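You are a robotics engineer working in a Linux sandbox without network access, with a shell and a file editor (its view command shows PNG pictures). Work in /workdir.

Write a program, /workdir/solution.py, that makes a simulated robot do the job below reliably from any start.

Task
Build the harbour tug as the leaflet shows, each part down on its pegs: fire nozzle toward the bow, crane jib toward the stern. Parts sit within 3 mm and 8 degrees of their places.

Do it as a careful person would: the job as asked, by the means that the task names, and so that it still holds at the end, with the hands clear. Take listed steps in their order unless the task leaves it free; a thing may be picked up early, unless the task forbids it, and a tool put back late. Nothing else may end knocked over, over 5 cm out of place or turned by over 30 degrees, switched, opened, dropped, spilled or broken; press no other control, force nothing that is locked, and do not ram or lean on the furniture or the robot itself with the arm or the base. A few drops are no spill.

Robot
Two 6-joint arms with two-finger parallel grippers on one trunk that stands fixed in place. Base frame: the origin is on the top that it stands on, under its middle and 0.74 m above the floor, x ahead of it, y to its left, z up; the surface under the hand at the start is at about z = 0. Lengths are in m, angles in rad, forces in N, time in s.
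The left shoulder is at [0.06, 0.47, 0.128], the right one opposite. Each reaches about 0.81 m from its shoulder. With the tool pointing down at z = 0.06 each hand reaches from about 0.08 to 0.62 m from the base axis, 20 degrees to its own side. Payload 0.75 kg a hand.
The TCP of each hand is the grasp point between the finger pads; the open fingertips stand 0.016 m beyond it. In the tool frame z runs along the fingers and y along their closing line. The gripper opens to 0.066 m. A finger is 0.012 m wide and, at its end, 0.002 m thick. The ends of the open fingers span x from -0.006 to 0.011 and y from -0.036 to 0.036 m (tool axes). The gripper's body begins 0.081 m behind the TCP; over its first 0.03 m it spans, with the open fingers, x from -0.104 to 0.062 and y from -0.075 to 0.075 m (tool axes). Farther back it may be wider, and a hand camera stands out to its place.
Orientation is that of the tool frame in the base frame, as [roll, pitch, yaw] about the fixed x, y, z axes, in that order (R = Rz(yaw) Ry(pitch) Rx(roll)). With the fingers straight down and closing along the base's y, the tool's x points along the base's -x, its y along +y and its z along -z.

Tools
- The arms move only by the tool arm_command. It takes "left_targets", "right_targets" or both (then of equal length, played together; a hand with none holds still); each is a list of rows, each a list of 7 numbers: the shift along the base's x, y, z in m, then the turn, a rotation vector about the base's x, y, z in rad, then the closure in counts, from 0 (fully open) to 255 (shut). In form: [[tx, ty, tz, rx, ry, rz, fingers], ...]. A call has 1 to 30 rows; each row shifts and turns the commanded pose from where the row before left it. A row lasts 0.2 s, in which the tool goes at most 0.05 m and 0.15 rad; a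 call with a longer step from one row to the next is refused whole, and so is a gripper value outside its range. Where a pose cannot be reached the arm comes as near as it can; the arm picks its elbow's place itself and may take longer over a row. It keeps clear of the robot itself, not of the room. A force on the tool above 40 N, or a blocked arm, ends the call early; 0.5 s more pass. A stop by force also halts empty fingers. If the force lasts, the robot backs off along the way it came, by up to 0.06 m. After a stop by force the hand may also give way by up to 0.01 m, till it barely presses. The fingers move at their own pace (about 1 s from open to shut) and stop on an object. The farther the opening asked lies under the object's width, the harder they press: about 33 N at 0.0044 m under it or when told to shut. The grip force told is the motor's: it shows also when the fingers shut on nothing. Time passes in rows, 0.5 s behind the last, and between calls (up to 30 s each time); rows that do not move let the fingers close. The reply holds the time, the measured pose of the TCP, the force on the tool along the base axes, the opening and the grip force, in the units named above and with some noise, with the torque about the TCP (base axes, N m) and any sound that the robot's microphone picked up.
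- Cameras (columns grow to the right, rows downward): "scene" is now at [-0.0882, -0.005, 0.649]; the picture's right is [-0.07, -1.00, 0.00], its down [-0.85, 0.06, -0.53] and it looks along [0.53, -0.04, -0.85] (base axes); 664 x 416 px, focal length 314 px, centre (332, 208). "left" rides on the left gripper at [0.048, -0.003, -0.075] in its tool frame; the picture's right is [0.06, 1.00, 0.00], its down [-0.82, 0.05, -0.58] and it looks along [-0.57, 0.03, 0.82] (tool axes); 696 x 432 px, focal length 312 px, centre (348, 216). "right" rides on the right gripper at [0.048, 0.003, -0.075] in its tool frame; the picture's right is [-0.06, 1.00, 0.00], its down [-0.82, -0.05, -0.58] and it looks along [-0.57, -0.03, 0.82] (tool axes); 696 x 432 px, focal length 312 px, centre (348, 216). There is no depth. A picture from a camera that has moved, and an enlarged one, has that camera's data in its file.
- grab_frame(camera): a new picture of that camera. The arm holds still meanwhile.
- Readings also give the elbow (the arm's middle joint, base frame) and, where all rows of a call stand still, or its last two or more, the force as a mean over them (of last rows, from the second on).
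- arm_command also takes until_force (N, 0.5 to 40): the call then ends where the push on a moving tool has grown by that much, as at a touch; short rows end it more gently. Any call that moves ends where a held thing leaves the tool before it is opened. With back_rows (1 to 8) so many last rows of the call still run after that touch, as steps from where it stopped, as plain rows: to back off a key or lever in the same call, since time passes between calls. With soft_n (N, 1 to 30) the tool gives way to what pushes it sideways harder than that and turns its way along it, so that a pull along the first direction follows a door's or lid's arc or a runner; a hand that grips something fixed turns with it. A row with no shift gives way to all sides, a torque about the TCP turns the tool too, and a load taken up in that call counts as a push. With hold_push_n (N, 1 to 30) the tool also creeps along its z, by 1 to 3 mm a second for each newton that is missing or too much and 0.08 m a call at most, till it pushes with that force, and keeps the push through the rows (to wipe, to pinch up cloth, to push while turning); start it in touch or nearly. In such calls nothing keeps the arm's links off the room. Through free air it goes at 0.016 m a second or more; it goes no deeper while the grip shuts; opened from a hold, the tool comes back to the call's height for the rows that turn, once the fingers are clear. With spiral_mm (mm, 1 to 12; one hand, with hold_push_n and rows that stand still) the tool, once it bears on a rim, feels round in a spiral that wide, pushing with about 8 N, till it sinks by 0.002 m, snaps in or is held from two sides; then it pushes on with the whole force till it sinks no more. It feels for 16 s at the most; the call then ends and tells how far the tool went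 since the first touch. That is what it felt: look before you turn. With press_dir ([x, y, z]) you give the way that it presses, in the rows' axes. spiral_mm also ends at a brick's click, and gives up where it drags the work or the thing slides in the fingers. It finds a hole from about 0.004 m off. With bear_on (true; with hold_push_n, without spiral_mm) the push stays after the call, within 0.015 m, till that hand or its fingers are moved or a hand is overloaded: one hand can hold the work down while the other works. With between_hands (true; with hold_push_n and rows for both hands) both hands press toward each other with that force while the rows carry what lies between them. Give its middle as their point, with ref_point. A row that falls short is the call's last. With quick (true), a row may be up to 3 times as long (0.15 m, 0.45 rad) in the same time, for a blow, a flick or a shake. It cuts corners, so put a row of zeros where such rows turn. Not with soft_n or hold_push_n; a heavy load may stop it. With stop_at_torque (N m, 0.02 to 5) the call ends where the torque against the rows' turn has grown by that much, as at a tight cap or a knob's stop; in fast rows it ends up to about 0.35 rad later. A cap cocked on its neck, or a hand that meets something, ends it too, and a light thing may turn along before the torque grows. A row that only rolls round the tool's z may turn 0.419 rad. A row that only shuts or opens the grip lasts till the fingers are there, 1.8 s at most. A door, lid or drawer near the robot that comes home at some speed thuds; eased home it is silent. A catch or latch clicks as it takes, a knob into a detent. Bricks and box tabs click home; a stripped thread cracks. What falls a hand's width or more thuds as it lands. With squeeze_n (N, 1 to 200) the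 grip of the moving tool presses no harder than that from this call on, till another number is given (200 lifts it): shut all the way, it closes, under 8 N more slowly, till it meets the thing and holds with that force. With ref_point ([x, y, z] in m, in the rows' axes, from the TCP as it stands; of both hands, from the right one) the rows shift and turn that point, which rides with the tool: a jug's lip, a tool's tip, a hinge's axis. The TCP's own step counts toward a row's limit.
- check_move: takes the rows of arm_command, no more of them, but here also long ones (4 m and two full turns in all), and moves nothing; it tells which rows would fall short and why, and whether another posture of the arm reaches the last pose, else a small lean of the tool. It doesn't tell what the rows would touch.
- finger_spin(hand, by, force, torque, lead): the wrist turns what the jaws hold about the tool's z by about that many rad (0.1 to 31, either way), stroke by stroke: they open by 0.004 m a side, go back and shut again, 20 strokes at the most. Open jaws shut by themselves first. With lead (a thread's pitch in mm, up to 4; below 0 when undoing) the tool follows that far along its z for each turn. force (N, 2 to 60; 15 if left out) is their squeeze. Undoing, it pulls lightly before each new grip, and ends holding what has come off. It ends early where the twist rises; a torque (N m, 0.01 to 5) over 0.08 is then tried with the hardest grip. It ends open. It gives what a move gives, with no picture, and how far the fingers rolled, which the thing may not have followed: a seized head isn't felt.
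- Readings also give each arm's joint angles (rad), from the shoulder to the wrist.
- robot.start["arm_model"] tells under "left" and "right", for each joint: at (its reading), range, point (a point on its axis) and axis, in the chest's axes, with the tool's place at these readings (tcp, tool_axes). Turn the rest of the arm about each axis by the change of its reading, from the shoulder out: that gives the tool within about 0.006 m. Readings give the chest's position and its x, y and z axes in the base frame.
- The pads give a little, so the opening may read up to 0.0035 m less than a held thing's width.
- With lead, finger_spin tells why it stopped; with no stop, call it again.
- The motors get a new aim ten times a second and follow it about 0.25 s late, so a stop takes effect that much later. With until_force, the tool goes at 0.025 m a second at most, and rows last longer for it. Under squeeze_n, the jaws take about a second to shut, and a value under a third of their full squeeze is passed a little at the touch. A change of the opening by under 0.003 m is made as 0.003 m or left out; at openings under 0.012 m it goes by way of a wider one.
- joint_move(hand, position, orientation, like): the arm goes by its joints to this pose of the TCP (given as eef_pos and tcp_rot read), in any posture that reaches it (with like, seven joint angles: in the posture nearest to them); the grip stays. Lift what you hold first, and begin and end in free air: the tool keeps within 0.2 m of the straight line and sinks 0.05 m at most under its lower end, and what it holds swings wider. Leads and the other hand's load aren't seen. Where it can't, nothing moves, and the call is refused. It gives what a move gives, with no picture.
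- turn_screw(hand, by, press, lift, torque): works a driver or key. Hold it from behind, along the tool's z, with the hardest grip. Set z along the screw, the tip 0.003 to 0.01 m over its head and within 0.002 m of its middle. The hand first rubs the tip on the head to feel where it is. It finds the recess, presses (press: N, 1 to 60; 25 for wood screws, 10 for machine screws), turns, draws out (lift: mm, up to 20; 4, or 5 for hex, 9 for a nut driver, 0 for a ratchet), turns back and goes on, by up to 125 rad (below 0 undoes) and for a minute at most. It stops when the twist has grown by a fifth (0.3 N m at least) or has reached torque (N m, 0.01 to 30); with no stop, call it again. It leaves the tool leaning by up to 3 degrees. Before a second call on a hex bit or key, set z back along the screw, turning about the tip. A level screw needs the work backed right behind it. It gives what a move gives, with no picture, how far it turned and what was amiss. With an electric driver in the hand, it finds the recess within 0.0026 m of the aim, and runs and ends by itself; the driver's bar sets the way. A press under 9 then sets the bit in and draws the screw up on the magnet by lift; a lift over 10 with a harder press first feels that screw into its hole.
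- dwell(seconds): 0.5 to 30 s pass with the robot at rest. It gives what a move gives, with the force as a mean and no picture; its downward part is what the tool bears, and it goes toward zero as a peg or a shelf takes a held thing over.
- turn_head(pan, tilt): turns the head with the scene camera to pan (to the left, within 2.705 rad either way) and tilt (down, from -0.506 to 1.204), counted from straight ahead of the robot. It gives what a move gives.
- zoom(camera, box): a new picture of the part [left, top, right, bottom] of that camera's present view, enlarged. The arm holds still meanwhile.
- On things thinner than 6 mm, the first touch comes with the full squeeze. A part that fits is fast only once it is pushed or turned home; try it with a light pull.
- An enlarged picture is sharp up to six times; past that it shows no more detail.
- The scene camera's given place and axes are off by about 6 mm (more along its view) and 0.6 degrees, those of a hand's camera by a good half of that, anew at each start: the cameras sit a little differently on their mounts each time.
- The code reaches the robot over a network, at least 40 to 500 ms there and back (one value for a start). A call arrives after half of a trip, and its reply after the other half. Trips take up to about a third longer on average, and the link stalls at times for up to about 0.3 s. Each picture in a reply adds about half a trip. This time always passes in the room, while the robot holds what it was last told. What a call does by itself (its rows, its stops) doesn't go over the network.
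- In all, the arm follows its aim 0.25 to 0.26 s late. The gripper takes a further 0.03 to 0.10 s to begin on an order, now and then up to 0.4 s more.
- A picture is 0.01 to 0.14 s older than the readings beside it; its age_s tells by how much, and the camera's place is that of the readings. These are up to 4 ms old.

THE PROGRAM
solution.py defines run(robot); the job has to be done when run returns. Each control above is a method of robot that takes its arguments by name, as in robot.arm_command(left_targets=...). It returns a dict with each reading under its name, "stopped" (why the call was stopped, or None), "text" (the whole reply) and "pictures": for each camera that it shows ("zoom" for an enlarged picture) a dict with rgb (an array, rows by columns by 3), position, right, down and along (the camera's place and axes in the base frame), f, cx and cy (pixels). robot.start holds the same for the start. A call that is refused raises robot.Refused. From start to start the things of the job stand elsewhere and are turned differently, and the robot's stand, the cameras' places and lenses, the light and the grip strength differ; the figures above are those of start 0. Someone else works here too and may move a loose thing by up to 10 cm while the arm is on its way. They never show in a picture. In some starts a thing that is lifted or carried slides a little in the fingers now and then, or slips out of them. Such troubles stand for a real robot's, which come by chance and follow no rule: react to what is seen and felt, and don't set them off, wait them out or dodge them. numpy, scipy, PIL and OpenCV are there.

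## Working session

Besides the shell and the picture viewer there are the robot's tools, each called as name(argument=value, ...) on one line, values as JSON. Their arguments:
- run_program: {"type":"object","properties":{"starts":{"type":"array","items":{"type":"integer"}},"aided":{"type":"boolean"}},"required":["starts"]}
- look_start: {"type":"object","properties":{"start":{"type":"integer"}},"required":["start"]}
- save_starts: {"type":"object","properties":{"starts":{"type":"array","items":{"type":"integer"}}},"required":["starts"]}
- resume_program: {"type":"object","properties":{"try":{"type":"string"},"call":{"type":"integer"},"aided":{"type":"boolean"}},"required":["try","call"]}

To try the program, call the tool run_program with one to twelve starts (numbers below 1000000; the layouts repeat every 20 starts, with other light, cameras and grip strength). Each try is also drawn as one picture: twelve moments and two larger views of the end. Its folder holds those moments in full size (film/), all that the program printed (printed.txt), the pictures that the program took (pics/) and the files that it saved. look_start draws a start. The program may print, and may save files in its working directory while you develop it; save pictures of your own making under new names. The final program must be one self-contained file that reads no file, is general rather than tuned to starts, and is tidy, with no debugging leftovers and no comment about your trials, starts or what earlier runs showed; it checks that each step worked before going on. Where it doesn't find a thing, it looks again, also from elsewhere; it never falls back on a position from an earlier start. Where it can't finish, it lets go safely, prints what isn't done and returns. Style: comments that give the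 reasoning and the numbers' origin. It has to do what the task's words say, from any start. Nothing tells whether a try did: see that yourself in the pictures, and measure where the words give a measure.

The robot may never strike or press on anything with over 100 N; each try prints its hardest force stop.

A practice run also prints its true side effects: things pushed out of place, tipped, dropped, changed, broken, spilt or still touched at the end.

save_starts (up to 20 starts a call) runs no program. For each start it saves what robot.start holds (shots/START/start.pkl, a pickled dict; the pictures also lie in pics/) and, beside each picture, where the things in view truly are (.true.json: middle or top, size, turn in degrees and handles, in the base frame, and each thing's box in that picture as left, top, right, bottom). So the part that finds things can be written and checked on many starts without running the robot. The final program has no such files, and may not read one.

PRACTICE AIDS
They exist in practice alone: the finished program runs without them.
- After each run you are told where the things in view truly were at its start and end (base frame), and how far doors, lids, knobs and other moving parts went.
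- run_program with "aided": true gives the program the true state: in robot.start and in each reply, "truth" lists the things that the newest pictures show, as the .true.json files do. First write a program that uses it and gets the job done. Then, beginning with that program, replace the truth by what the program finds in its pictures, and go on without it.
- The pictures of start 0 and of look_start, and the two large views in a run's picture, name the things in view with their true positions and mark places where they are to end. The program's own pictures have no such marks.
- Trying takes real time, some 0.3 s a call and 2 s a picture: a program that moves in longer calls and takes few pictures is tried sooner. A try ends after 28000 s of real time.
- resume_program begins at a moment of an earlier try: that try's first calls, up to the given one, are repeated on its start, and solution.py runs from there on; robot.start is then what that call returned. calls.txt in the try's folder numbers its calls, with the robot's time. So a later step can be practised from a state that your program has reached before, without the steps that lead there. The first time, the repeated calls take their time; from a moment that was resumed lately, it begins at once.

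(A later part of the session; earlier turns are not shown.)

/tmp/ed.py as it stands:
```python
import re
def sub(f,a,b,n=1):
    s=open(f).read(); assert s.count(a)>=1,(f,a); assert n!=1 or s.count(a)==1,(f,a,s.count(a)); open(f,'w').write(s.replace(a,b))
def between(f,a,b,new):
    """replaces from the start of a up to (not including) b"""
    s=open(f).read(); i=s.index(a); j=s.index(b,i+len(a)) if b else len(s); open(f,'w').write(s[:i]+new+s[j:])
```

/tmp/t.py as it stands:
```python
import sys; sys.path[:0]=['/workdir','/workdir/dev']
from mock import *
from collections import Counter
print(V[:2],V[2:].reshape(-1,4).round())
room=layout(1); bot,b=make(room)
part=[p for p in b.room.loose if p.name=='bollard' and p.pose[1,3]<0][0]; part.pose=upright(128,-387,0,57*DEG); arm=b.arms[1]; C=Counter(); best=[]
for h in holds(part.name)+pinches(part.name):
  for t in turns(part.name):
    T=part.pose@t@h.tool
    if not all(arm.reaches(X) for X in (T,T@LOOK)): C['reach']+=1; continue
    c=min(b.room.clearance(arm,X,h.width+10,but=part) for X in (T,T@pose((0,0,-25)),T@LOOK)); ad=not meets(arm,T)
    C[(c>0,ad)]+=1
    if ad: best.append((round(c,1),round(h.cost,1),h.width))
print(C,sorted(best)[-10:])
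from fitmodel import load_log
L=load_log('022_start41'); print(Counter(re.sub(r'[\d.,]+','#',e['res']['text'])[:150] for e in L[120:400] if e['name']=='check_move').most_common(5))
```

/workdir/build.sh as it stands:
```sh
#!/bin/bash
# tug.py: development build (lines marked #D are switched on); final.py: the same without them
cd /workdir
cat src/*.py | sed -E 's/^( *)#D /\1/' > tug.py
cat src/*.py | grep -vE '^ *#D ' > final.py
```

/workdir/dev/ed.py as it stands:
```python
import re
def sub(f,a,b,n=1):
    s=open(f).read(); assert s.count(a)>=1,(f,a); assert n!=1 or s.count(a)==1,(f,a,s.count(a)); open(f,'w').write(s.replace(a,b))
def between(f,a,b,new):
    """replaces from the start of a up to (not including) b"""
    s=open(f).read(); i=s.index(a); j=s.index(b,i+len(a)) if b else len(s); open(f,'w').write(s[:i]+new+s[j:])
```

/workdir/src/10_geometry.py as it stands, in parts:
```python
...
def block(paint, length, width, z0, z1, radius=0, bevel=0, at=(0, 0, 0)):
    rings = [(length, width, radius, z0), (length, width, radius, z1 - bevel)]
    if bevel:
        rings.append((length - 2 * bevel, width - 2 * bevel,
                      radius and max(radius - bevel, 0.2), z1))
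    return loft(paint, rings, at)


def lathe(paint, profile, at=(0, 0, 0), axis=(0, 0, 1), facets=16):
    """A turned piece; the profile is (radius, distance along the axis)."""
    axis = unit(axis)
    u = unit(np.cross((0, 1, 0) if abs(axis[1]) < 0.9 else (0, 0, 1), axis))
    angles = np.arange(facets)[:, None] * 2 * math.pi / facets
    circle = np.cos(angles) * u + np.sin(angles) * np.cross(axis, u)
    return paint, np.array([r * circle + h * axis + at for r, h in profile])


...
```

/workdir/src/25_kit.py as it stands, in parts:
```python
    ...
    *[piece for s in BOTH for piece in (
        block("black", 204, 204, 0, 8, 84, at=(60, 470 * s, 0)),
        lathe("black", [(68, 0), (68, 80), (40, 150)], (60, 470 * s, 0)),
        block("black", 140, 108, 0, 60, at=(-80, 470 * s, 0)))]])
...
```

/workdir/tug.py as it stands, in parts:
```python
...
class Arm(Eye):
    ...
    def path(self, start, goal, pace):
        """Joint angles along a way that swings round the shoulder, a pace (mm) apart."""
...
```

View /tmp/a.png

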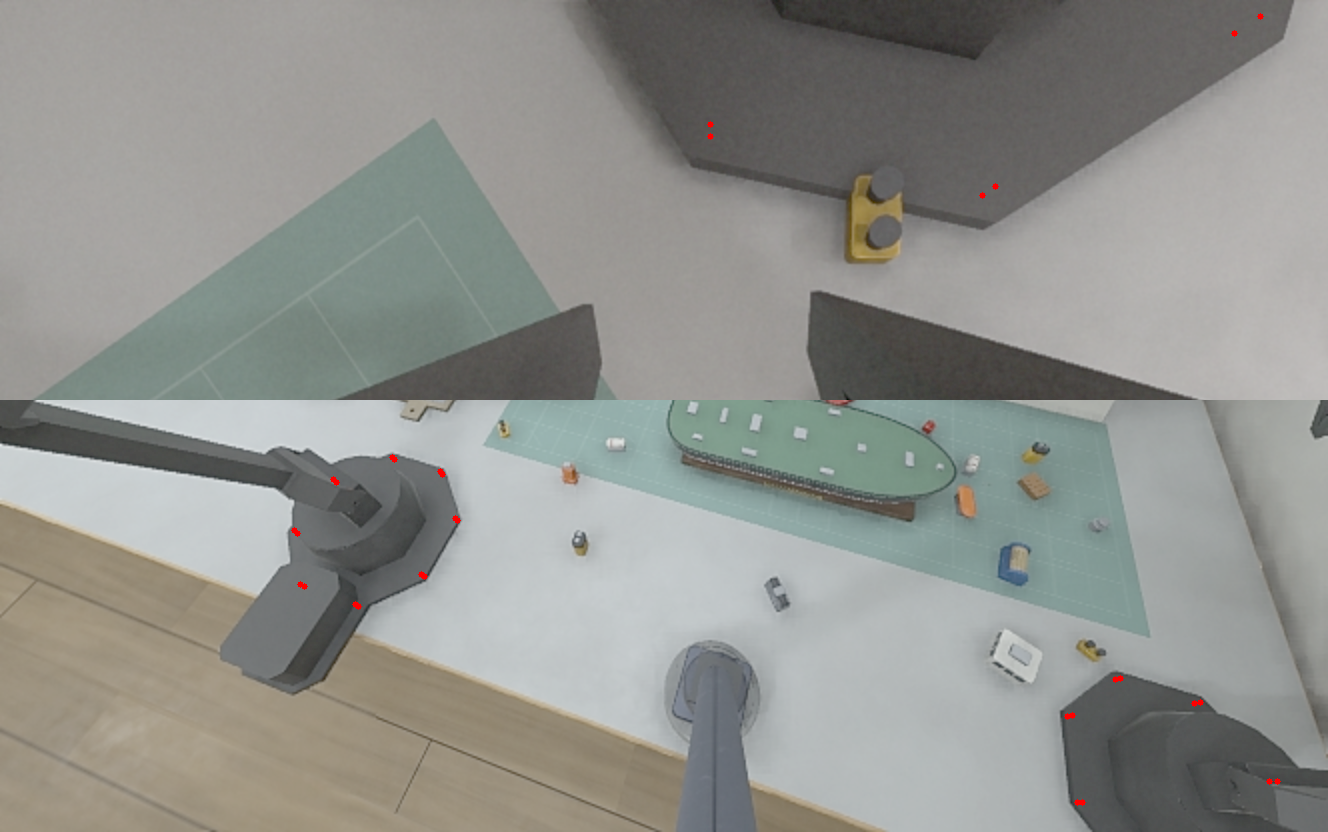

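```bash
cd /workdir; cat > /tmp/e.py <<'E'
import sys; sys.path[:0]=['/workdir/dev']
from ed import *
f='src/25_kit.py'
sub(f,'''        block("black", 204, 204, 0, 8, 84, at=(60, 470 * s, 0)),
''','''        lathe("black", [(110, 0), (110, 8)], (60, 470 * s, 0), facets=8),
''')
f='src/10_geometry.py'
sub(f,'angles = np.arange(facets)[:, None] * 2 * math.pi / facets','angles = (np.arange(facets)[:, None] + 0.5) * 2 * math.pi / facets')
E
./py /tmp/e.py; ./build.sh; ./py /tmp/t.py 2>&1 | grep Counter; awk '$1>=1180' runs/022_start56/notes.txt | grep -E "PICK|MISHAP|SET D|down at|survey.*mast|TEST|LOST" | cut -c1-250 | tail -12;  awk '$1>=600 && $1<=760' runs/022_start56/notes.txt | grep -E "^ *[0-9]+ " | grep -B8 -A3 "can't be set" | cut -c1-170;  awk '$1>=1150 && $1<=1165' runs/022_start56/notes.txt | grep -E "^ *[0-9]+ "| cut -c1-170
```

```text
Counter({(np.False_, False): 2657, 'reach': 1617, (np.True_, False): 107, (np.False_, True): 102, (np.True_, True): 5}) [(np.float64(-0.7), np.float64(5.3), np.float64(13.0)), (np.float64(-0.7), np.float64(6.8), np.float64(17.363675150804703)), (np.float64(-0.5), np.float64(8.3), np.float64(17.485537407535062)), (np.float64(-0.5), np.float64(8.7), np.float64(17.84386597009716)), (np.float64(-0.4), np.float64(6.9), np.float64(16.032605775991737)), (np.float64(1.1), np.float64(4.5), np.float64(13.0)), (np.float64(1.1), np.float64(4.9), np.float64(13.0)), (np.float64(1.4), np.float64(4.0), np.float64(13.0)), (np.float64(1.4), np.float64(4.4), np.float64(13.0)), (np.float64(1.7), np.float64(6.8), np.float64(17.363675150804703))]
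1207 PICK roof right cost 0.75 direct True width 50 lean 15.00 at [ 390.39 -767.76   -1.03    0.64   -0.02  170.73] q [-0.63  0.6   1.58 -0.27  0.88 -1.86]
1239 PICK mast right cost 0.13 direct True width 13 lean 0.00 at [230.07  13.14  -1.04   0.14   0.19 172.01] q [1.21 0.84 1.08 0.05 1.23 2.91]
1246 TEST DROP mast [230.05  12.27  29.23   0.02   0.04 172.9 ]
1247 MISHAP test drop of the mast
1248 LOST near [229.02   9.64  61.79]
1403 MISHAP the mast is nowhere to be seen
1440 survey scene [('mast', array([ 261., -446.]), 95, np.float64(0.74))]
1440 MISHAP no hand can take the mast
 675    pushed 3 [-4.91  0.49  1.28  0.38  1.08  0.07]
 676    pushed 7 [-4.94  0.37  0.24  0.52  1.43 -0.11]
 677    load q 0.46 [-0.75 -0.08 -0.19 -0.04 -0.23  0.27]
 679    load q 0.80 [  0.06  -0.03  -3.77   0.52 -16.39   0.1 ]
 679    seen [ -0.62   0.22   3.82  -0.07 -14.95   0.01]
 682    load q 0.79 [ 0.   -0.   -0.02  0.01  0.01  0.05]
 682    tug right q 0.72 reach 2.64 maha 0.75 [-0.25  0.19 -0.06  0.05 -0.03  0.01]
 682    aim moved [-2.22  0.04  5.26 -0.55 16.34 -0.14] q [0.79 0.08 2.11 0.66 0.67 1.89]
 682 MISHAP the lifeboat can't be set in as it is held
 688    route right grade 0 height 84.58 pull 0
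 692 SET DOWN lifeboat [  90.   -300.      2.11    6.29   -6.39   89.77]
 693    load q 0.73 [-0.07  0.02  0.08 -0.12 -0.14 -0.06]
1152    tug right q 0.71 reach 2.66 maha 13.68 [ 0.07 -1.21 -0.2  -0.34 -0.08  0.11]
1152    support q 0.73 336.00 [-0.03  0.16  0.04  0.2   0.07  0.05]
1152 CHECK smoke stack q 0.68 [-0.19 -0.32  0.2   0.2  -0.01 -0.15]
1152    route right grade 1 height 162.20 pull 0
1152    route right grade 0 height 182.20 pull 0
1156 PICK smoke stack right cost 4.30 direct True width 15 lean 42.00 at [ 538.98 -281.23   -0.39    0.21    0.21  175.15] q [ 0.52  0.62  1.7  -1.1   0.45  1.57]
1158    part smoke stack q 0.79 [ 3.12  1.23  0.52  0.29 -0.15  0.41] z 0.12
1160    pick miss [ 0.82 -0.83 -0.84]
1161    grip gap 14.10 of 15 [-0.42 -0.34  1.38  0.06 -0.4   0.11]
1163    load q 0.79 [ 0.24 -0.04  0.16 -0.03  0.49 -0.04]
1163 MISHAP the smoke stack can't be set in as it is held
1165    route right grade 1 height 155.16 pull 0
1165    route right grade 0 height 195.16 pull 0
```

```bash
cd /workdir; ls; cat build.sh; wc -l src/*.py final.py; cat solution.py
```

```text
__pycache__
build.sh
dev
final.py
fits
old019
pics
py
rooms
runs
shots
solution.py
src
start0
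tools
tug.py
#!/bin/bash
# tug.py: development build (lines marked #D are switched on); final.py: the same without them
cd /workdir
cat src/*.py | sed -E 's/^( *)#D /\1/' > tug.py
cat src/*.py | grep -vE '^ *#D ' > final.py
    17 src/00_head.py
   275 src/10_geometry.py
     8 src/20_paint.py
   216 src/25_kit.py
   154 src/30_vision.py
    91 src/35_fit.py
    57 src/36_scan.py
   178 src/37_survey.py
   315 src/40_arm.py
    66 src/45_gauge.py
   131 src/50_room.py
   167 src/55_plan.py
   258 src/60_look.py
   257 src/70_build.py
  2162 final.py
  4352 total
import sys; sys.path[:0]=['/workdir','/workdir/dev']
from droptest import run
```

```bash
cd /workdir; cat src/00_head.py src/10_geometry.py src/20_paint.py src/25_kit.py
```

```text
"""Builds the harbour tug: twenty parts, each found, picked up and set on its pegs."""

import collections
import contextlib
import copy
import dataclasses
import functools
import itertools
import math
import re

import cv2
import numpy as np
from scipy.spatial import ConvexHull
from scipy.spatial.transform import Rotation
#D from devlog import note, tw, keep

# --------------------------------------------------------------------------
# Rigid motions. Lengths are in mm throughout; only the robot's calls use m.
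# --------------------------------------------------------------------------

UP = np.array([0.0, 0.0, 1.0])
DEG = math.pi / 180


def pose(place=(0, 0, 0), turn=None):
    T = np.eye(4)
    T[:3, 3] = place
    if turn is not None:
        T[:3, :3] = turn
    return T


def rotation(vector):
    return cv2.Rodrigues(np.array(vector, float))[0]


def rotation_vector(R):
    return Rotation.from_matrix(R).as_rotvec()


def upright(x, y, z, yaw=0.0):
    return pose((x, y, z), rotation((0, 0, yaw)))


def raised(T, height):
    return pose((0, 0, height)) @ T


def inverse(T):
    return pose(-T[:3, :3].T @ T[:3, 3], T[:3, :3].T)


def carry(T, points):
    return np.asarray(points) @ T[:3, :3].T + T[:3, 3]


def twist(step):
    """The pose for a shift and a rotation vector."""
    return pose(step[:3], rotation(step[3:]))


def untwist(T):
    return np.concatenate([T[:3, 3], rotation_vector(T[:3, :3])])


def yaw_of(T):
    return math.atan2(T[1, 0] - T[0, 1], T[0, 0] + T[1, 1])


def tilt_of(T):
    return math.acos(np.clip(T[2, 2], -1, 1))


def stands(T):
    return tilt_of(T) < 15 * DEG


def swivelled(T, yaw):
    """The pose turned about the plumb line through its origin."""
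    return pose(T[:3, 3], rotation((0, 0, yaw)) @ T[:3, :3])


def wrap(angle):
    return (angle + math.pi) % (2 * math.pi) - math.pi


def unit(v):
    v = np.asarray(v, float)
    return v / np.maximum(np.linalg.norm(v, axis=-1, keepdims=True), 1e-12)


def apart(A, B, mm, degrees):
    """Whether two poses differ by more than so much."""
    step = untwist(inverse(A) @ B)
    return np.linalg.norm(step[:3]) > mm or np.linalg.norm(step[3:]) > degrees * DEG


def spread(mm, degrees):
    """Covariance of a pose from its standard deviations (one, or one an axis)."""
    sigma = np.concatenate([np.ones(3) * mm, np.ones(3) * DEG * np.array(degrees)])
    return np.diag(sigma ** 2)


def level_spread(T, mm, degrees):
    """The same along the table's axes, for a part at the pose T. One that lies may have rolled."""
    back = adjoint(pose(turn=T[:3, :3].T))
    return back @ (spread(mm, degrees) + (0 if stands(T) else spread(0, 5))) @ back.T


def adjoint(T):
    """Takes a small twist from the frame that T carries into the outer one."""
    A = np.zeros((6, 6))
    A[:3, :3] = A[3:, 3:] = T[:3, :3]
    A[:3, 3:] = np.cross(T[:3, 3], T[:3, :3].T).T
    return A


# --------------------------------------------------------------------------
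# Shapes: every piece is a skin over a stack of rings.
# --------------------------------------------------------------------------

def rounded(length, width, radius, z):
    """A level ring: a rectangle whose corners are arcs of four facets."""
    if radius == 0:
        return np.array([[sx * length / 2, sy * width / 2, z]
                         for sx, sy in ((1, 1), (-1, 1), (-1, -1), (1, -1))])
    return np.array([
        [sx * (length / 2 - radius) + radius * math.cos(a),
         sy * (width / 2 - radius) + radius * math.sin(a), z]
        for k, (sx, sy) in enumerate(((1, 1), (-1, 1), (-1, -1), (1, -1)))
        for a in (k + np.arange(5) / 4) * math.pi / 2])


def loft(paint, rings, at=(0, 0, 0)):
    """Rings are (length, width, corner radius, z), from the bottom up."""
    return paint, np.array([rounded(*ring) for ring in rings]) + at


def block(paint, length, width, z0, z1, radius=0, bevel=0, at=(0, 0, 0)):
    rings = [(length, width, radius, z0), (length, width, radius, z1 - bevel)]
    if bevel:
        rings.append((length - 2 * bevel, width - 2 * bevel,
                      radius and max(radius - bevel, 0.2), z1))
    return loft(paint, rings, at)


def lathe(paint, profile, at=(0, 0, 0), axis=(0, 0, 1), facets=16):
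    """A turned piece; the profile is (radius, distance along the axis)."""
    axis = unit(axis)
    u = unit(np.cross((0, 1, 0) if abs(axis[1]) < 0.9 else (0, 0, 1), axis))
    angles = (np.arange(facets)[:, None] + 0.5) * 2 * math.pi / facets
    circle = np.cos(angles) * u + np.sin(angles) * np.cross(axis, u)
    return paint, np.array([r * circle + h * axis + at for r, h in profile])


class Shape:
    """The edges, faces and convex solids of a list of (paint, rings) pieces.

    With `solids`, only so many of the first pieces hide what is behind them.
    """

    def __init__(self, pieces, solids=None):
        self.pieces = pieces
        ends, sides, quads, normals, paints = [], [], [], [], []
        self.solids = []
        first = 0
        for number, (paint, rings) in enumerate(pieces):
            levels, n = rings.shape[:2]
            ahead = np.roll(rings, -1, axis=1)
            walls = np.stack([rings[:-1], ahead[:-1], ahead[1:], rings[1:]], 2)
            # Each cap is a fan of triangles, kept as quads with a double corner.
            low, high = (np.broadcast_to(r.mean(0), r.shape) for r in rings[[0, -1]])
            faces = np.concatenate([np.stack([low, low, ahead[0], rings[0]], 1)[None], walls,
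                                    np.stack([rings[-1], ahead[-1], high, high], 1)[None]])
            normal = unit(np.cross(faces[:, :, 2] - faces[:, :, 0], faces[:, :, 3] - faces[:, :, 1]))
            index = first + np.arange((levels + 1) * n).reshape(levels + 1, n)
            ends += [np.stack([rings, ahead], 2), np.stack([rings[:-1], rings[1:]], 2)]
            sides += [np.stack([index[:-1], index[1:]], 2),
                      np.stack([np.roll(index, 1, axis=1), index], 2)[1:-1]]
            quads.append(faces.reshape(-1, 4, 3))
            normals.append(normal.reshape(-1, 3))
            paints += [PAINT_INDEX[paint]] * index.size
            first += index.size
            if solids is None or number < solids:
                self._cut_into_solids(rings, faces, normal)
        self.ends = np.concatenate([e.reshape(-1, 2, 3) for e in ends])
        self.sides = np.concatenate([s.reshape(-1, 2) for s in sides])
        self.quads = np.concatenate(quads)
        self.normals = np.concatenate(normals)
        self.paints = np.array(paints)
        self.middles = self.quads.mean(1)
        a, b = self.sides.T
        self.convex = np.sum((self.middles[b] - self.middles[a]) * self.normals[a], 1) < 1e-6
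        # Facets of a round piece meet at 22.5 degrees and are shaded smoothly.
        self.sharp = np.sum(self.normals[a] * self.normals[b], 1) < math.cos(27 * DEG)
        self.narrow = np.linalg.norm(self.quads[:, 3] - self.quads[:, 0], axis=1) < 1.2
        self.corners = np.concatenate([rings.reshape(-1, 3) for _, rings in pieces])
        self.low, self.high = self.corners.min(0), self.corners.max(0)
        self.middle = (self.low + self.high) / 2
        self.radius = np.linalg.norm(self.corners - self.middle, axis=1).max()

    def _cut_into_solids(self, rings, faces, normal):
        """Cuts a piece at its waists, so that each length of it is convex."""
        middle = faces[:, 0].mean(1)
        waists = [k for k in range(1, len(rings) - 1)
                  if (middle[k + 1] - middle[k]) @ normal[k, 0] > 1e-6]
        cuts = [0] + waists + [len(rings) - 1]
        for lo, hi in zip(cuts, cuts[1:]):
            n = np.concatenate([normal[lo + 1:hi + 1].reshape(-1, 3), normal[[0, -1], 0]])
            points = rings[lo:hi + 1].reshape(-1, 3)
            centre = points.mean(0)
            self.solids.append((n, (points @ n.T).max(0), centre,
                                np.linalg.norm(points - centre, axis=1).max()))

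    def hides(self, eye, points, margin=-0.05):
        """Which points lie behind or in this shape, grown by the margin.

        The default shrinks it a hair, so that it doesn't hide its own edges.
        """
        hidden = np.zeros(len(points), bool)
        rays = points - eye
        length = np.linalg.norm(rays, axis=1)
        for n, offset, centre, radius in self.solids:
            to = centre - eye
            along = np.minimum(rays @ to / length, length)
            miss = to @ to - 2 * along * (rays @ to) / length + along ** 2
            near = np.flatnonzero((miss < (radius + 2 * abs(margin)) ** 2) & ~hidden)
            if len(near):
                rate = rays[near] @ n.T
                rate[np.abs(rate) < 1e-9] = 1e-9
                t = (offset + margin - n @ eye) / rate
                enter = np.where(rate < 0, t, 0).max(1)
                hidden[near] = enter < np.where(rate > 0, t, 1).min(1).clip(max=1)
        return hidden

    def distance(self, points):
        """How far outside the shape the points lie, at least."""
        return np.min([(points @ n.T - offset).max(1) for n, offset, _, _ in self.solids], 0)

    def cloud(self):
        """Points all over the shape: 3 mm apart on a part, more on larger things."""
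        spacing = max(3, self.radius / 25)
        points = []
        for a, b, c, d in self.quads:
            s, t = (np.linspace(0, 1, 2 + int(np.linalg.norm(side, axis=1).max() / spacing))
                    for side in ((b - a, c - d), (d - a, c - b)))
            s, t = s[:, None], t[:, None, None]
            points.append(((1 - t) * (a + s * (b - a)) + t * (d + s * (c - d))).reshape(-1, 3))
        points = np.vstack(points)
        return points[np.unique((points / spacing * 1.5).round(), axis=0, return_index=True)[1]]

    def outline(self, eye, step):
        """Points, about a step apart, on the edges that face the eye.

        Gives the points, their edges, their places along these (0 to 1), the
        face on the inner side of each, and whether they are on a silhouette.
        """
        front = np.sum((eye - self.middles) * self.normals, 1) > 0
        a, b = front[self.sides].T
        rim = (a != b) & self.convex
        # A bevel's faint inner edge would be drawn to the silhouette beside it.
        doubled = self.narrow & (np.bincount(self.sides[rim].ravel(), minlength=len(front)) > 0)
        edges = np.flatnonzero(rim | (a & b & self.sharp & ~doubled[self.sides].any(1)))
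        span = self.ends[edges, 1] - self.ends[edges, 0]
        sight = unit(self.ends[edges, 0] - eye)
        seen = np.linalg.norm(np.cross(span, sight), axis=1)
        total = np.cumsum(seen)
        marks = np.arange(step / 2, total[-1], step)
        k = np.searchsorted(total, marks)
        share = 1 - (total[k] - marks) / seen[k]
        edge = edges[k]
        points = self.ends[edge, 0] + share[:, None] * span[k]
        face = np.where(a[edge], *self.sides[edge].T)
        return points, edge, share, face, rim[edge]

    def surface(self, eye, count):
        """About so many points, spread evenly over the faces that the eye sees."""
        q = self.quads
        area = np.linalg.norm(np.cross(q[:, 2] - q[:, 0], q[:, 3] - q[:, 1]), axis=1)
        seen = area * np.sum(unit(eye - self.middles) * self.normals, 1).clip(min=0)
        total = np.cumsum(seen)
        k = np.arange(count) + 0.5
        face = np.searchsorted(total, k / count * total[-1])
        # The R2 low-discrepancy sequence, kept a little off the faces' borders.
        s, t = (0.1 + 0.8 * (k * c % 1)[:, None] for c in (0.7548777, 0.5698403))
        q = q[face]
        points = (1 - t) * ((1 - s) * q[:, 0] + s * q[:, 1]) + t * ((1 - s) * q[:, 3] + s * q[:, 2])
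        return points, face



# The colour of each paint on a face that looks up, where the mat and the
# table together have a brightness of 155.
PAINTS = {
    "yellow": (150, 118, 38), "orange": (208, 102, 42), "red": (165, 42, 38), "blue": (48, 76, 118),
    "brown": (138, 96, 60), "tan": (172, 150, 105), "white": (210, 206, 200), "grey": (128, 130, 131),
    "black": (54, 55, 54), "peg": (163, 163, 165), "roofing": (153, 156, 153), "glass": (35, 55, 65)}
PAINT_INDEX = {name: k for k, name in enumerate(PAINTS)}
# --------------------------------------------------------------------------
# The kit, as measured in close-up pictures. Each part's origin is the middle
# of its underside, and its x points to the bow once it is built in.
# --------------------------------------------------------------------------

PEG_HEIGHT = 7
DECK_HEIGHT = 66
BOTH = (1, -1)


def foot(paint, length, width, height=10):
    return block(paint, length, width, 0, height, 2, 0.6)


def peg(length, width, x=0, y=0, z=0):
    return block("peg", length, width, 0, PEG_HEIGHT, bevel=1.3, at=(x, y, z))


def hull_ring(inset, z):
    """The deck's border: two superelliptic ends joined by straight sides."""
    a = np.linspace(0, math.pi / 2, 17)
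    c, s = np.cos(a).clip(min=0), np.sin(a)
    bow = np.c_[49.2 + (140.8 - inset) * c ** 0.829, (66.1 - inset) * s ** 1.143]
    stern = np.c_[-128.7 - (61.3 - inset) * c ** 0.747, (66.1 - inset) * s ** 0.747]
    port = np.vstack([bow, stern[::-1]])
    ring = np.vstack([port, port[-2:0:-1] * (1, -1)])
    return np.c_[ring, np.full(len(ring), z)]


HULL_PEGS = [peg(12, 18, -158), peg(7, 24, -114), peg(12, 26, -70), peg(11, 9, -60, 48),
             peg(19, 8, -70, -48), peg(16, 16, -10), peg(10, 10, 70), peg(9, 20, 130),
             *[peg(13, 6, -140, 44 * s) for s in BOTH], *[peg(16, 7, 30, 48 * s) for s in BOTH],
             lathe("peg", [(4, 0), (4, 5.7), (2.7, 7)], (168, 0, 0))]
RAIL = ("black", np.array([hull_ring(0, -2), hull_ring(0, 0.4), hull_ring(3.5, 0.4), hull_ring(3.5, 0)]))
HULL = Shape(HULL_PEGS + [RAIL], solids=len(HULL_PEGS))

SHAPES = {name: Shape(pieces) for name, pieces in {
    "bollard": [
        foot("yellow", 22, 13),
        *[lathe("black", [(3.2, 9.5), (3.2, 18.2), (4.2, 18.8), (4.2, 19.1)], (6 * s, 0, 0)) for s in BOTH]],
    "deck hatch": [
        foot("brown", 26, 32, 12),
        *[block("black", 21, 0.6, 11, 12.05, at=(0, y, 0)) for y in (-9, -3, 3, 9)]],
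    "towing post": [
        foot("black", 15, 38),
        *[lathe("black", [(4.5, 9.5), (4.5, 27)], (0, 11 * s, 0)) for s in BOTH],
        lathe("black", [(3, -19), (3, 19)], (0, 0, 20), (0, 1, 0))],
    "towing winch": [
        foot("blue", 28, 44),
        *[lathe("blue", [(12, 17), (12, 21)], (0, 0, 18), (0, s, 0)) for s in BOTH],
        lathe("tan", [(8.6, -17), (8.6, 17)], (0, 0, 18), (0, 1, 0))],
    "capstan": [
        lathe("grey", [(7.55, 0), (7.55, 11), (6, 12.1), (4.5, 15), (4.7, 18), (7.05, 19.9), (5, 21.9)], facets=24)],
    "anchor windlass": [
        foot("grey", 18, 36), block("grey", 14, 10, 9.5, 22.5, 2, 0.8),
        *[lathe("black", [(6, 5), (4, 9), (4, 13), (6, 17)], (0, 0, 16), (0, s, 0)) for s in BOTH]],
    "crane post": [
        foot("orange", 20, 16), block("orange", 16, 13, 9.5, 36, 3), peg(10, 7, z=36)],
    "lifeboat": [
        foot("grey", 30, 16),
        loft("orange", [(32.3, 12, 4, 9.5), (46.3, 19.1, 9.2, 18.1), (32, 10, 4, 23.2)])],
    "life raft": [
        foot("grey", 26, 14),
        lathe("white", [(3.9, -13), (6.55, -11), (6.55, 11), (3.9, 13)], (0, 0, 15.1), (1, 0, 0)),
        *[lathe("red", [(6.65, -1), (6.65, 1)], (6 * s, 0, 15.1), (1, 0, 0)) for s in BOTH]],
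    "deckhouse": [
        block("white", 130, 52, 0, 26, 5, 0.6), block("roofing", 120, 44, 25, 26.2),
        peg(22, 12, 10, 0, 26), peg(8, 6, 54, 0, 26), *[peg(10, 6, -50, 15 * s, 26) for s in BOTH],
        block("brown", 11.3, 52.3, 1.5, 22, at=(-44.4, 0, 0)),
        *[lathe("glass", [(3.2, -26.15), (3.2, 26.15)], (x, 0, 16), (0, 1, 0)) for x in (-20, 0, 20, 40)]],
    "crane jib": [
        foot("orange", 28.1, 15.1, 14),
        lathe("orange", [(3.05, 0), (2.1, 40.6)], (-11, 0, 10.5), (-1, 0, 0.29)),
        block("black", 2, 2, 14, 21, at=(-48.3, 0, 0))],
    "wheelhouse": [
        block("white", 42, 40, 0, 25, 3, 0.6), peg(20, 14, z=25),
        *[block("glass", 9.4, 40.3, 11.7, 22, at=(11.5 * k, 0, 0)) for k in (-1, 0, 1)],
        *[block("glass", 42.3, 9.4, 11.7, 22, at=(0, 11.5 * k, 0)) for k in (-1, 0, 1)]],
    "fire nozzle": [
        foot("red", 15, 14, 12), lathe("red", [(4, 11), (4, 19), (2, 21)]),
        lathe("red", [(2.7, 0), (2.7, 10.8), (1.6, 17.8)], (0, 0, 18), (1, 0, 0.4))],
    "smoke stack": [
        block("yellow", 20, 15, 0, 26, 5), block("black", 20, 15, 26, 35, 5, 1.1),
        *[lathe("grey", [(2.6, 34), (2.6, 40)], (4 * s, 0, 0)) for s in BOTH]],
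    "roof": [block("red", 50, 46, 0, 10, 5, 0.6), peg(10, 7, z=10)],
    "mast": [
        foot("white", 18, 18, 11), loft("white", [(13, 13, 2, 10.5), (12, 12, 2, 44)]), peg(6, 9, z=44),
        block("white", 3, 38, 36.3, 39), *[block("yellow", 3, 3, 39, 42, at=(0, 17 * s, 0)) for s in BOTH]],
    "radar": [foot("blue", 14, 16, 11), block("blue", 6, 38, 11.5, 16, 1, 0.5)],
}.items()}

# The leaflet's steps 2 to 7, part by part: what each stands on, and where on that.
Step = collections.namedtuple("Step", "name support place")
LEAFLET = [Step(*step) for step in (
    ("bollard", "hull", (-140, 44, 0)), ("bollard", "hull", (-140, -44, 0)),
    ("deck hatch", "hull", (-158, 0, 0)), ("towing post", "hull", (-114, 0, 0)),
    ("towing winch", "hull", (-70, 0, 0)),
    ("capstan", "hull", (168, 0, 0)), ("anchor windlass", "hull", (130, 0, 0)),
    ("crane post", "hull", (-60, 48, 0)), ("lifeboat", "hull", (-70, -48, 0)),
    ("life raft", "hull", (30, 48, 0)), ("life raft", "hull", (30, -48, 0)),
    ("deckhouse", "hull", (30, 0, 0)), ("crane jib", "crane post", (0, 0, 36)),
    ("wheelhouse", "deckhouse", (10, 0, 26)), ("fire nozzle", "deckhouse", (54, 0, 26)),
    ("smoke stack", "deckhouse", (-50, 15, 26)), ("smoke stack", "deckhouse", (-50, -15, 26)),
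    ("roof", "wheelhouse", (0, 0, 25)), ("mast", "roof", (0, 0, 10)), ("radar", "mast", (0, 0, 44)))]
STEP_OF = {step.name: step for step in LEAFLET}

# How high above its underside the fingertips take a part, and its width
# between them along x and y; None where something sticks out that way. They
# go low, so that a part can slide a good way before it leaves them.
GRIPS = {
    "bollard": (2, 22, 13), "deck hatch": (2, 26, 32), "towing post": (2, 15, 38), "towing winch": (2, 28, 44),
    "capstan": (2, None, 15), "anchor windlass": (2, 18, 36), "crane post": (14, 16, 13), "lifeboat": (3, None, 19),
    "life raft": (2, 26, 14), "deckhouse": (7, None, 52), "crane jib": (3, None, 15), "wheelhouse": (8, 42, 40),
    "fire nozzle": (2, None, 14), "smoke stack": (8, 20, 15), "roof": (2, 50, 46), "mast": (15, 13, None),
    "radar": (2, 14, None)}

# These have a front and a back; the others look the same after a half turn.
ONE_WAY = {"deckhouse", "crane jib", "fire nozzle"}


def turns(name):
    """The turns about its upright after which a part is the same."""
    count = 12 if name == "capstan" else 1 if name in ONE_WAY else 2
    return [upright(0, 0, 0, 2 * math.pi * k / count) for k in range(count)]


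@functools.lru_cache(maxsize=None)
def stances(name):
    """How a part can rest with its middle over the origin: upright first, then fallen over.

    It rests on a face of its convex hull that has its weight above it.
    """
    shape = SHAPES[name]
    planes, weight = ConvexHull(shape.corners).equations, shape.cloud.mean(0)
    normals, heights = planes[:, :3], -planes @ (*weight, 1)
    downs = [-UP]
    for k in np.argsort(heights):
        alike = np.array([carry(turn, downs) @ normals[k] for turn in turns(name)]).max() > math.cos(18 * DEG)
        if not alike and np.max(normals @ normals[k] * heights[k] - heights) < 0.3:
            downs.append(normals[k])
    found = [pose(turn=Rotation.align_vectors([-UP], [down])[0].as_matrix()) for down in downs]
    return [pose(-np.append(carry(T, shape.middle)[:2], carry(T, shape.corners)[:, 2].min())) @ T for T in found]


# The leaflets are A3 cards that lean back; the origin is the middle of the foot.
CARD_WIDTH, CARD_HEIGHT, CARD_LEAN = 420, 297, 30 * DEG


def on_card(across, upward):
    return np.stack(np.broadcast_arrays(upward * math.sin(CARD_LEAN), across, upward * math.cos(CARD_LEAN)), -1)


def card_border(inset):
    share = np.linspace(0.03, 0.97, 14)
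    return np.vstack([*(on_card((share - 0.5) * CARD_WIDTH, up) for up in (inset, CARD_HEIGHT - inset)),
                      *(on_card(s * (CARD_WIDTH / 2 - inset), share * CARD_HEIGHT) for s in BOTH)])


CARD = Shape([("white", np.array([
    [on_card(s * CARD_WIDTH / 2, up) + (back, 0, 0) for s, back in ((1, deep), (1, 0), (-1, 0), (-1, deep))]
    for up, deep in ((0, 150), (CARD_HEIGHT, 1))]))])

# What stands in the way of hands and eyes: the hull on its stand, and the
# robot's own post and arm bases.
HULL_BODY = Shape([("black", np.array([hull_ring(0, z)[::2] for z in (-DECK_HEIGHT, 0)])),
                   block("brown", 324, 104, -DECK_HEIGHT, 14 - DECK_HEIGHT)])
ROBOT_BODY = Shape([
    lathe("black", [(52, 0), (52, 50), (42, 130)]), lathe("black", [(20, 0), (20, 430)], (0, 0, 100), (-0.25, 0, 1)),
    *[piece for s in BOTH for piece in (
        lathe("black", [(110, 0), (110, 8)], (60, 470 * s, 0), facets=8),
        lathe("black", [(68, 0), (68, 80), (40, 150)], (60, 470 * s, 0)),
        block("black", 140, 108, 0, 60, at=(-80, 470 * s, 0)))]])

# The corners of the part of the table on which the kit is looked for.
TABLE = ((-70, -880), (640, 640))

TIP_REACH = 16    # from the TCP to the fingertips
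TIP_X = 4         # the tips' middle lies this far to the camera's side
PADS = pose((TIP_X, 0, TIP_REACH - 4))    # the middle of the pads that grip


# Sections through a finger: its span in the tool's x, its inner and outer
# faces beyond half the opening, and the distance from the tip.
FINGER = [(-22, 24, 7, 28, 92), (-27, 29, 7, 28, 72), (-17.7, 17.9, 4.5, 22.5, 46), (-1, 9, -0.13, 1.42, 0)]


def finger_pieces(gap, sections):
    return [("black", np.array([
        [[x, s * (gap / 2 + y), TIP_REACH - back] for x, y in ((x1, y1), (x0, y1), (x0, y0), (x1, y0))[::s]]
        for x0, x1, y0, y1, back in sections])) for s in BOTH]


def fingertips(gap):
    """The last 46 mm of both fingers, which are true enough to be fitted."""
    shape = Shape(finger_pieces(gap, FINGER[2:]))
    # The real fingers go on where this model is cut off: no edge shows there.
    cut = shape.ends[:, :, 2].max(1) < TIP_REACH - 45
    shape.sharp &= ~cut
    shape.convex &= ~cut
    return shape


@functools.lru_cache(maxsize=None)
def hand(gap):
    """The fingers, their rail, the camera, the box opposite it and the wrist."""
    return Shape(finger_pieces(gap, FINGER) + [
        block("black", 54, 154, -105, -74, at=(5, 0, 0)), block("black", 38, 24, -97, -72, at=(44, 0, 0)),
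        block("black", 98, 60, -145, -95, at=(-71, 0, 0)), block("black", 74, 64, -215, -100, at=(-5, 0, 0))])


@functools.lru_cache(maxsize=None)
def hand_cloud(gap):
    """Points all over the hand, closest together on the fingertips."""
    return np.vstack([fingertips(gap).cloud, hand(gap).cloud[::2]])
```

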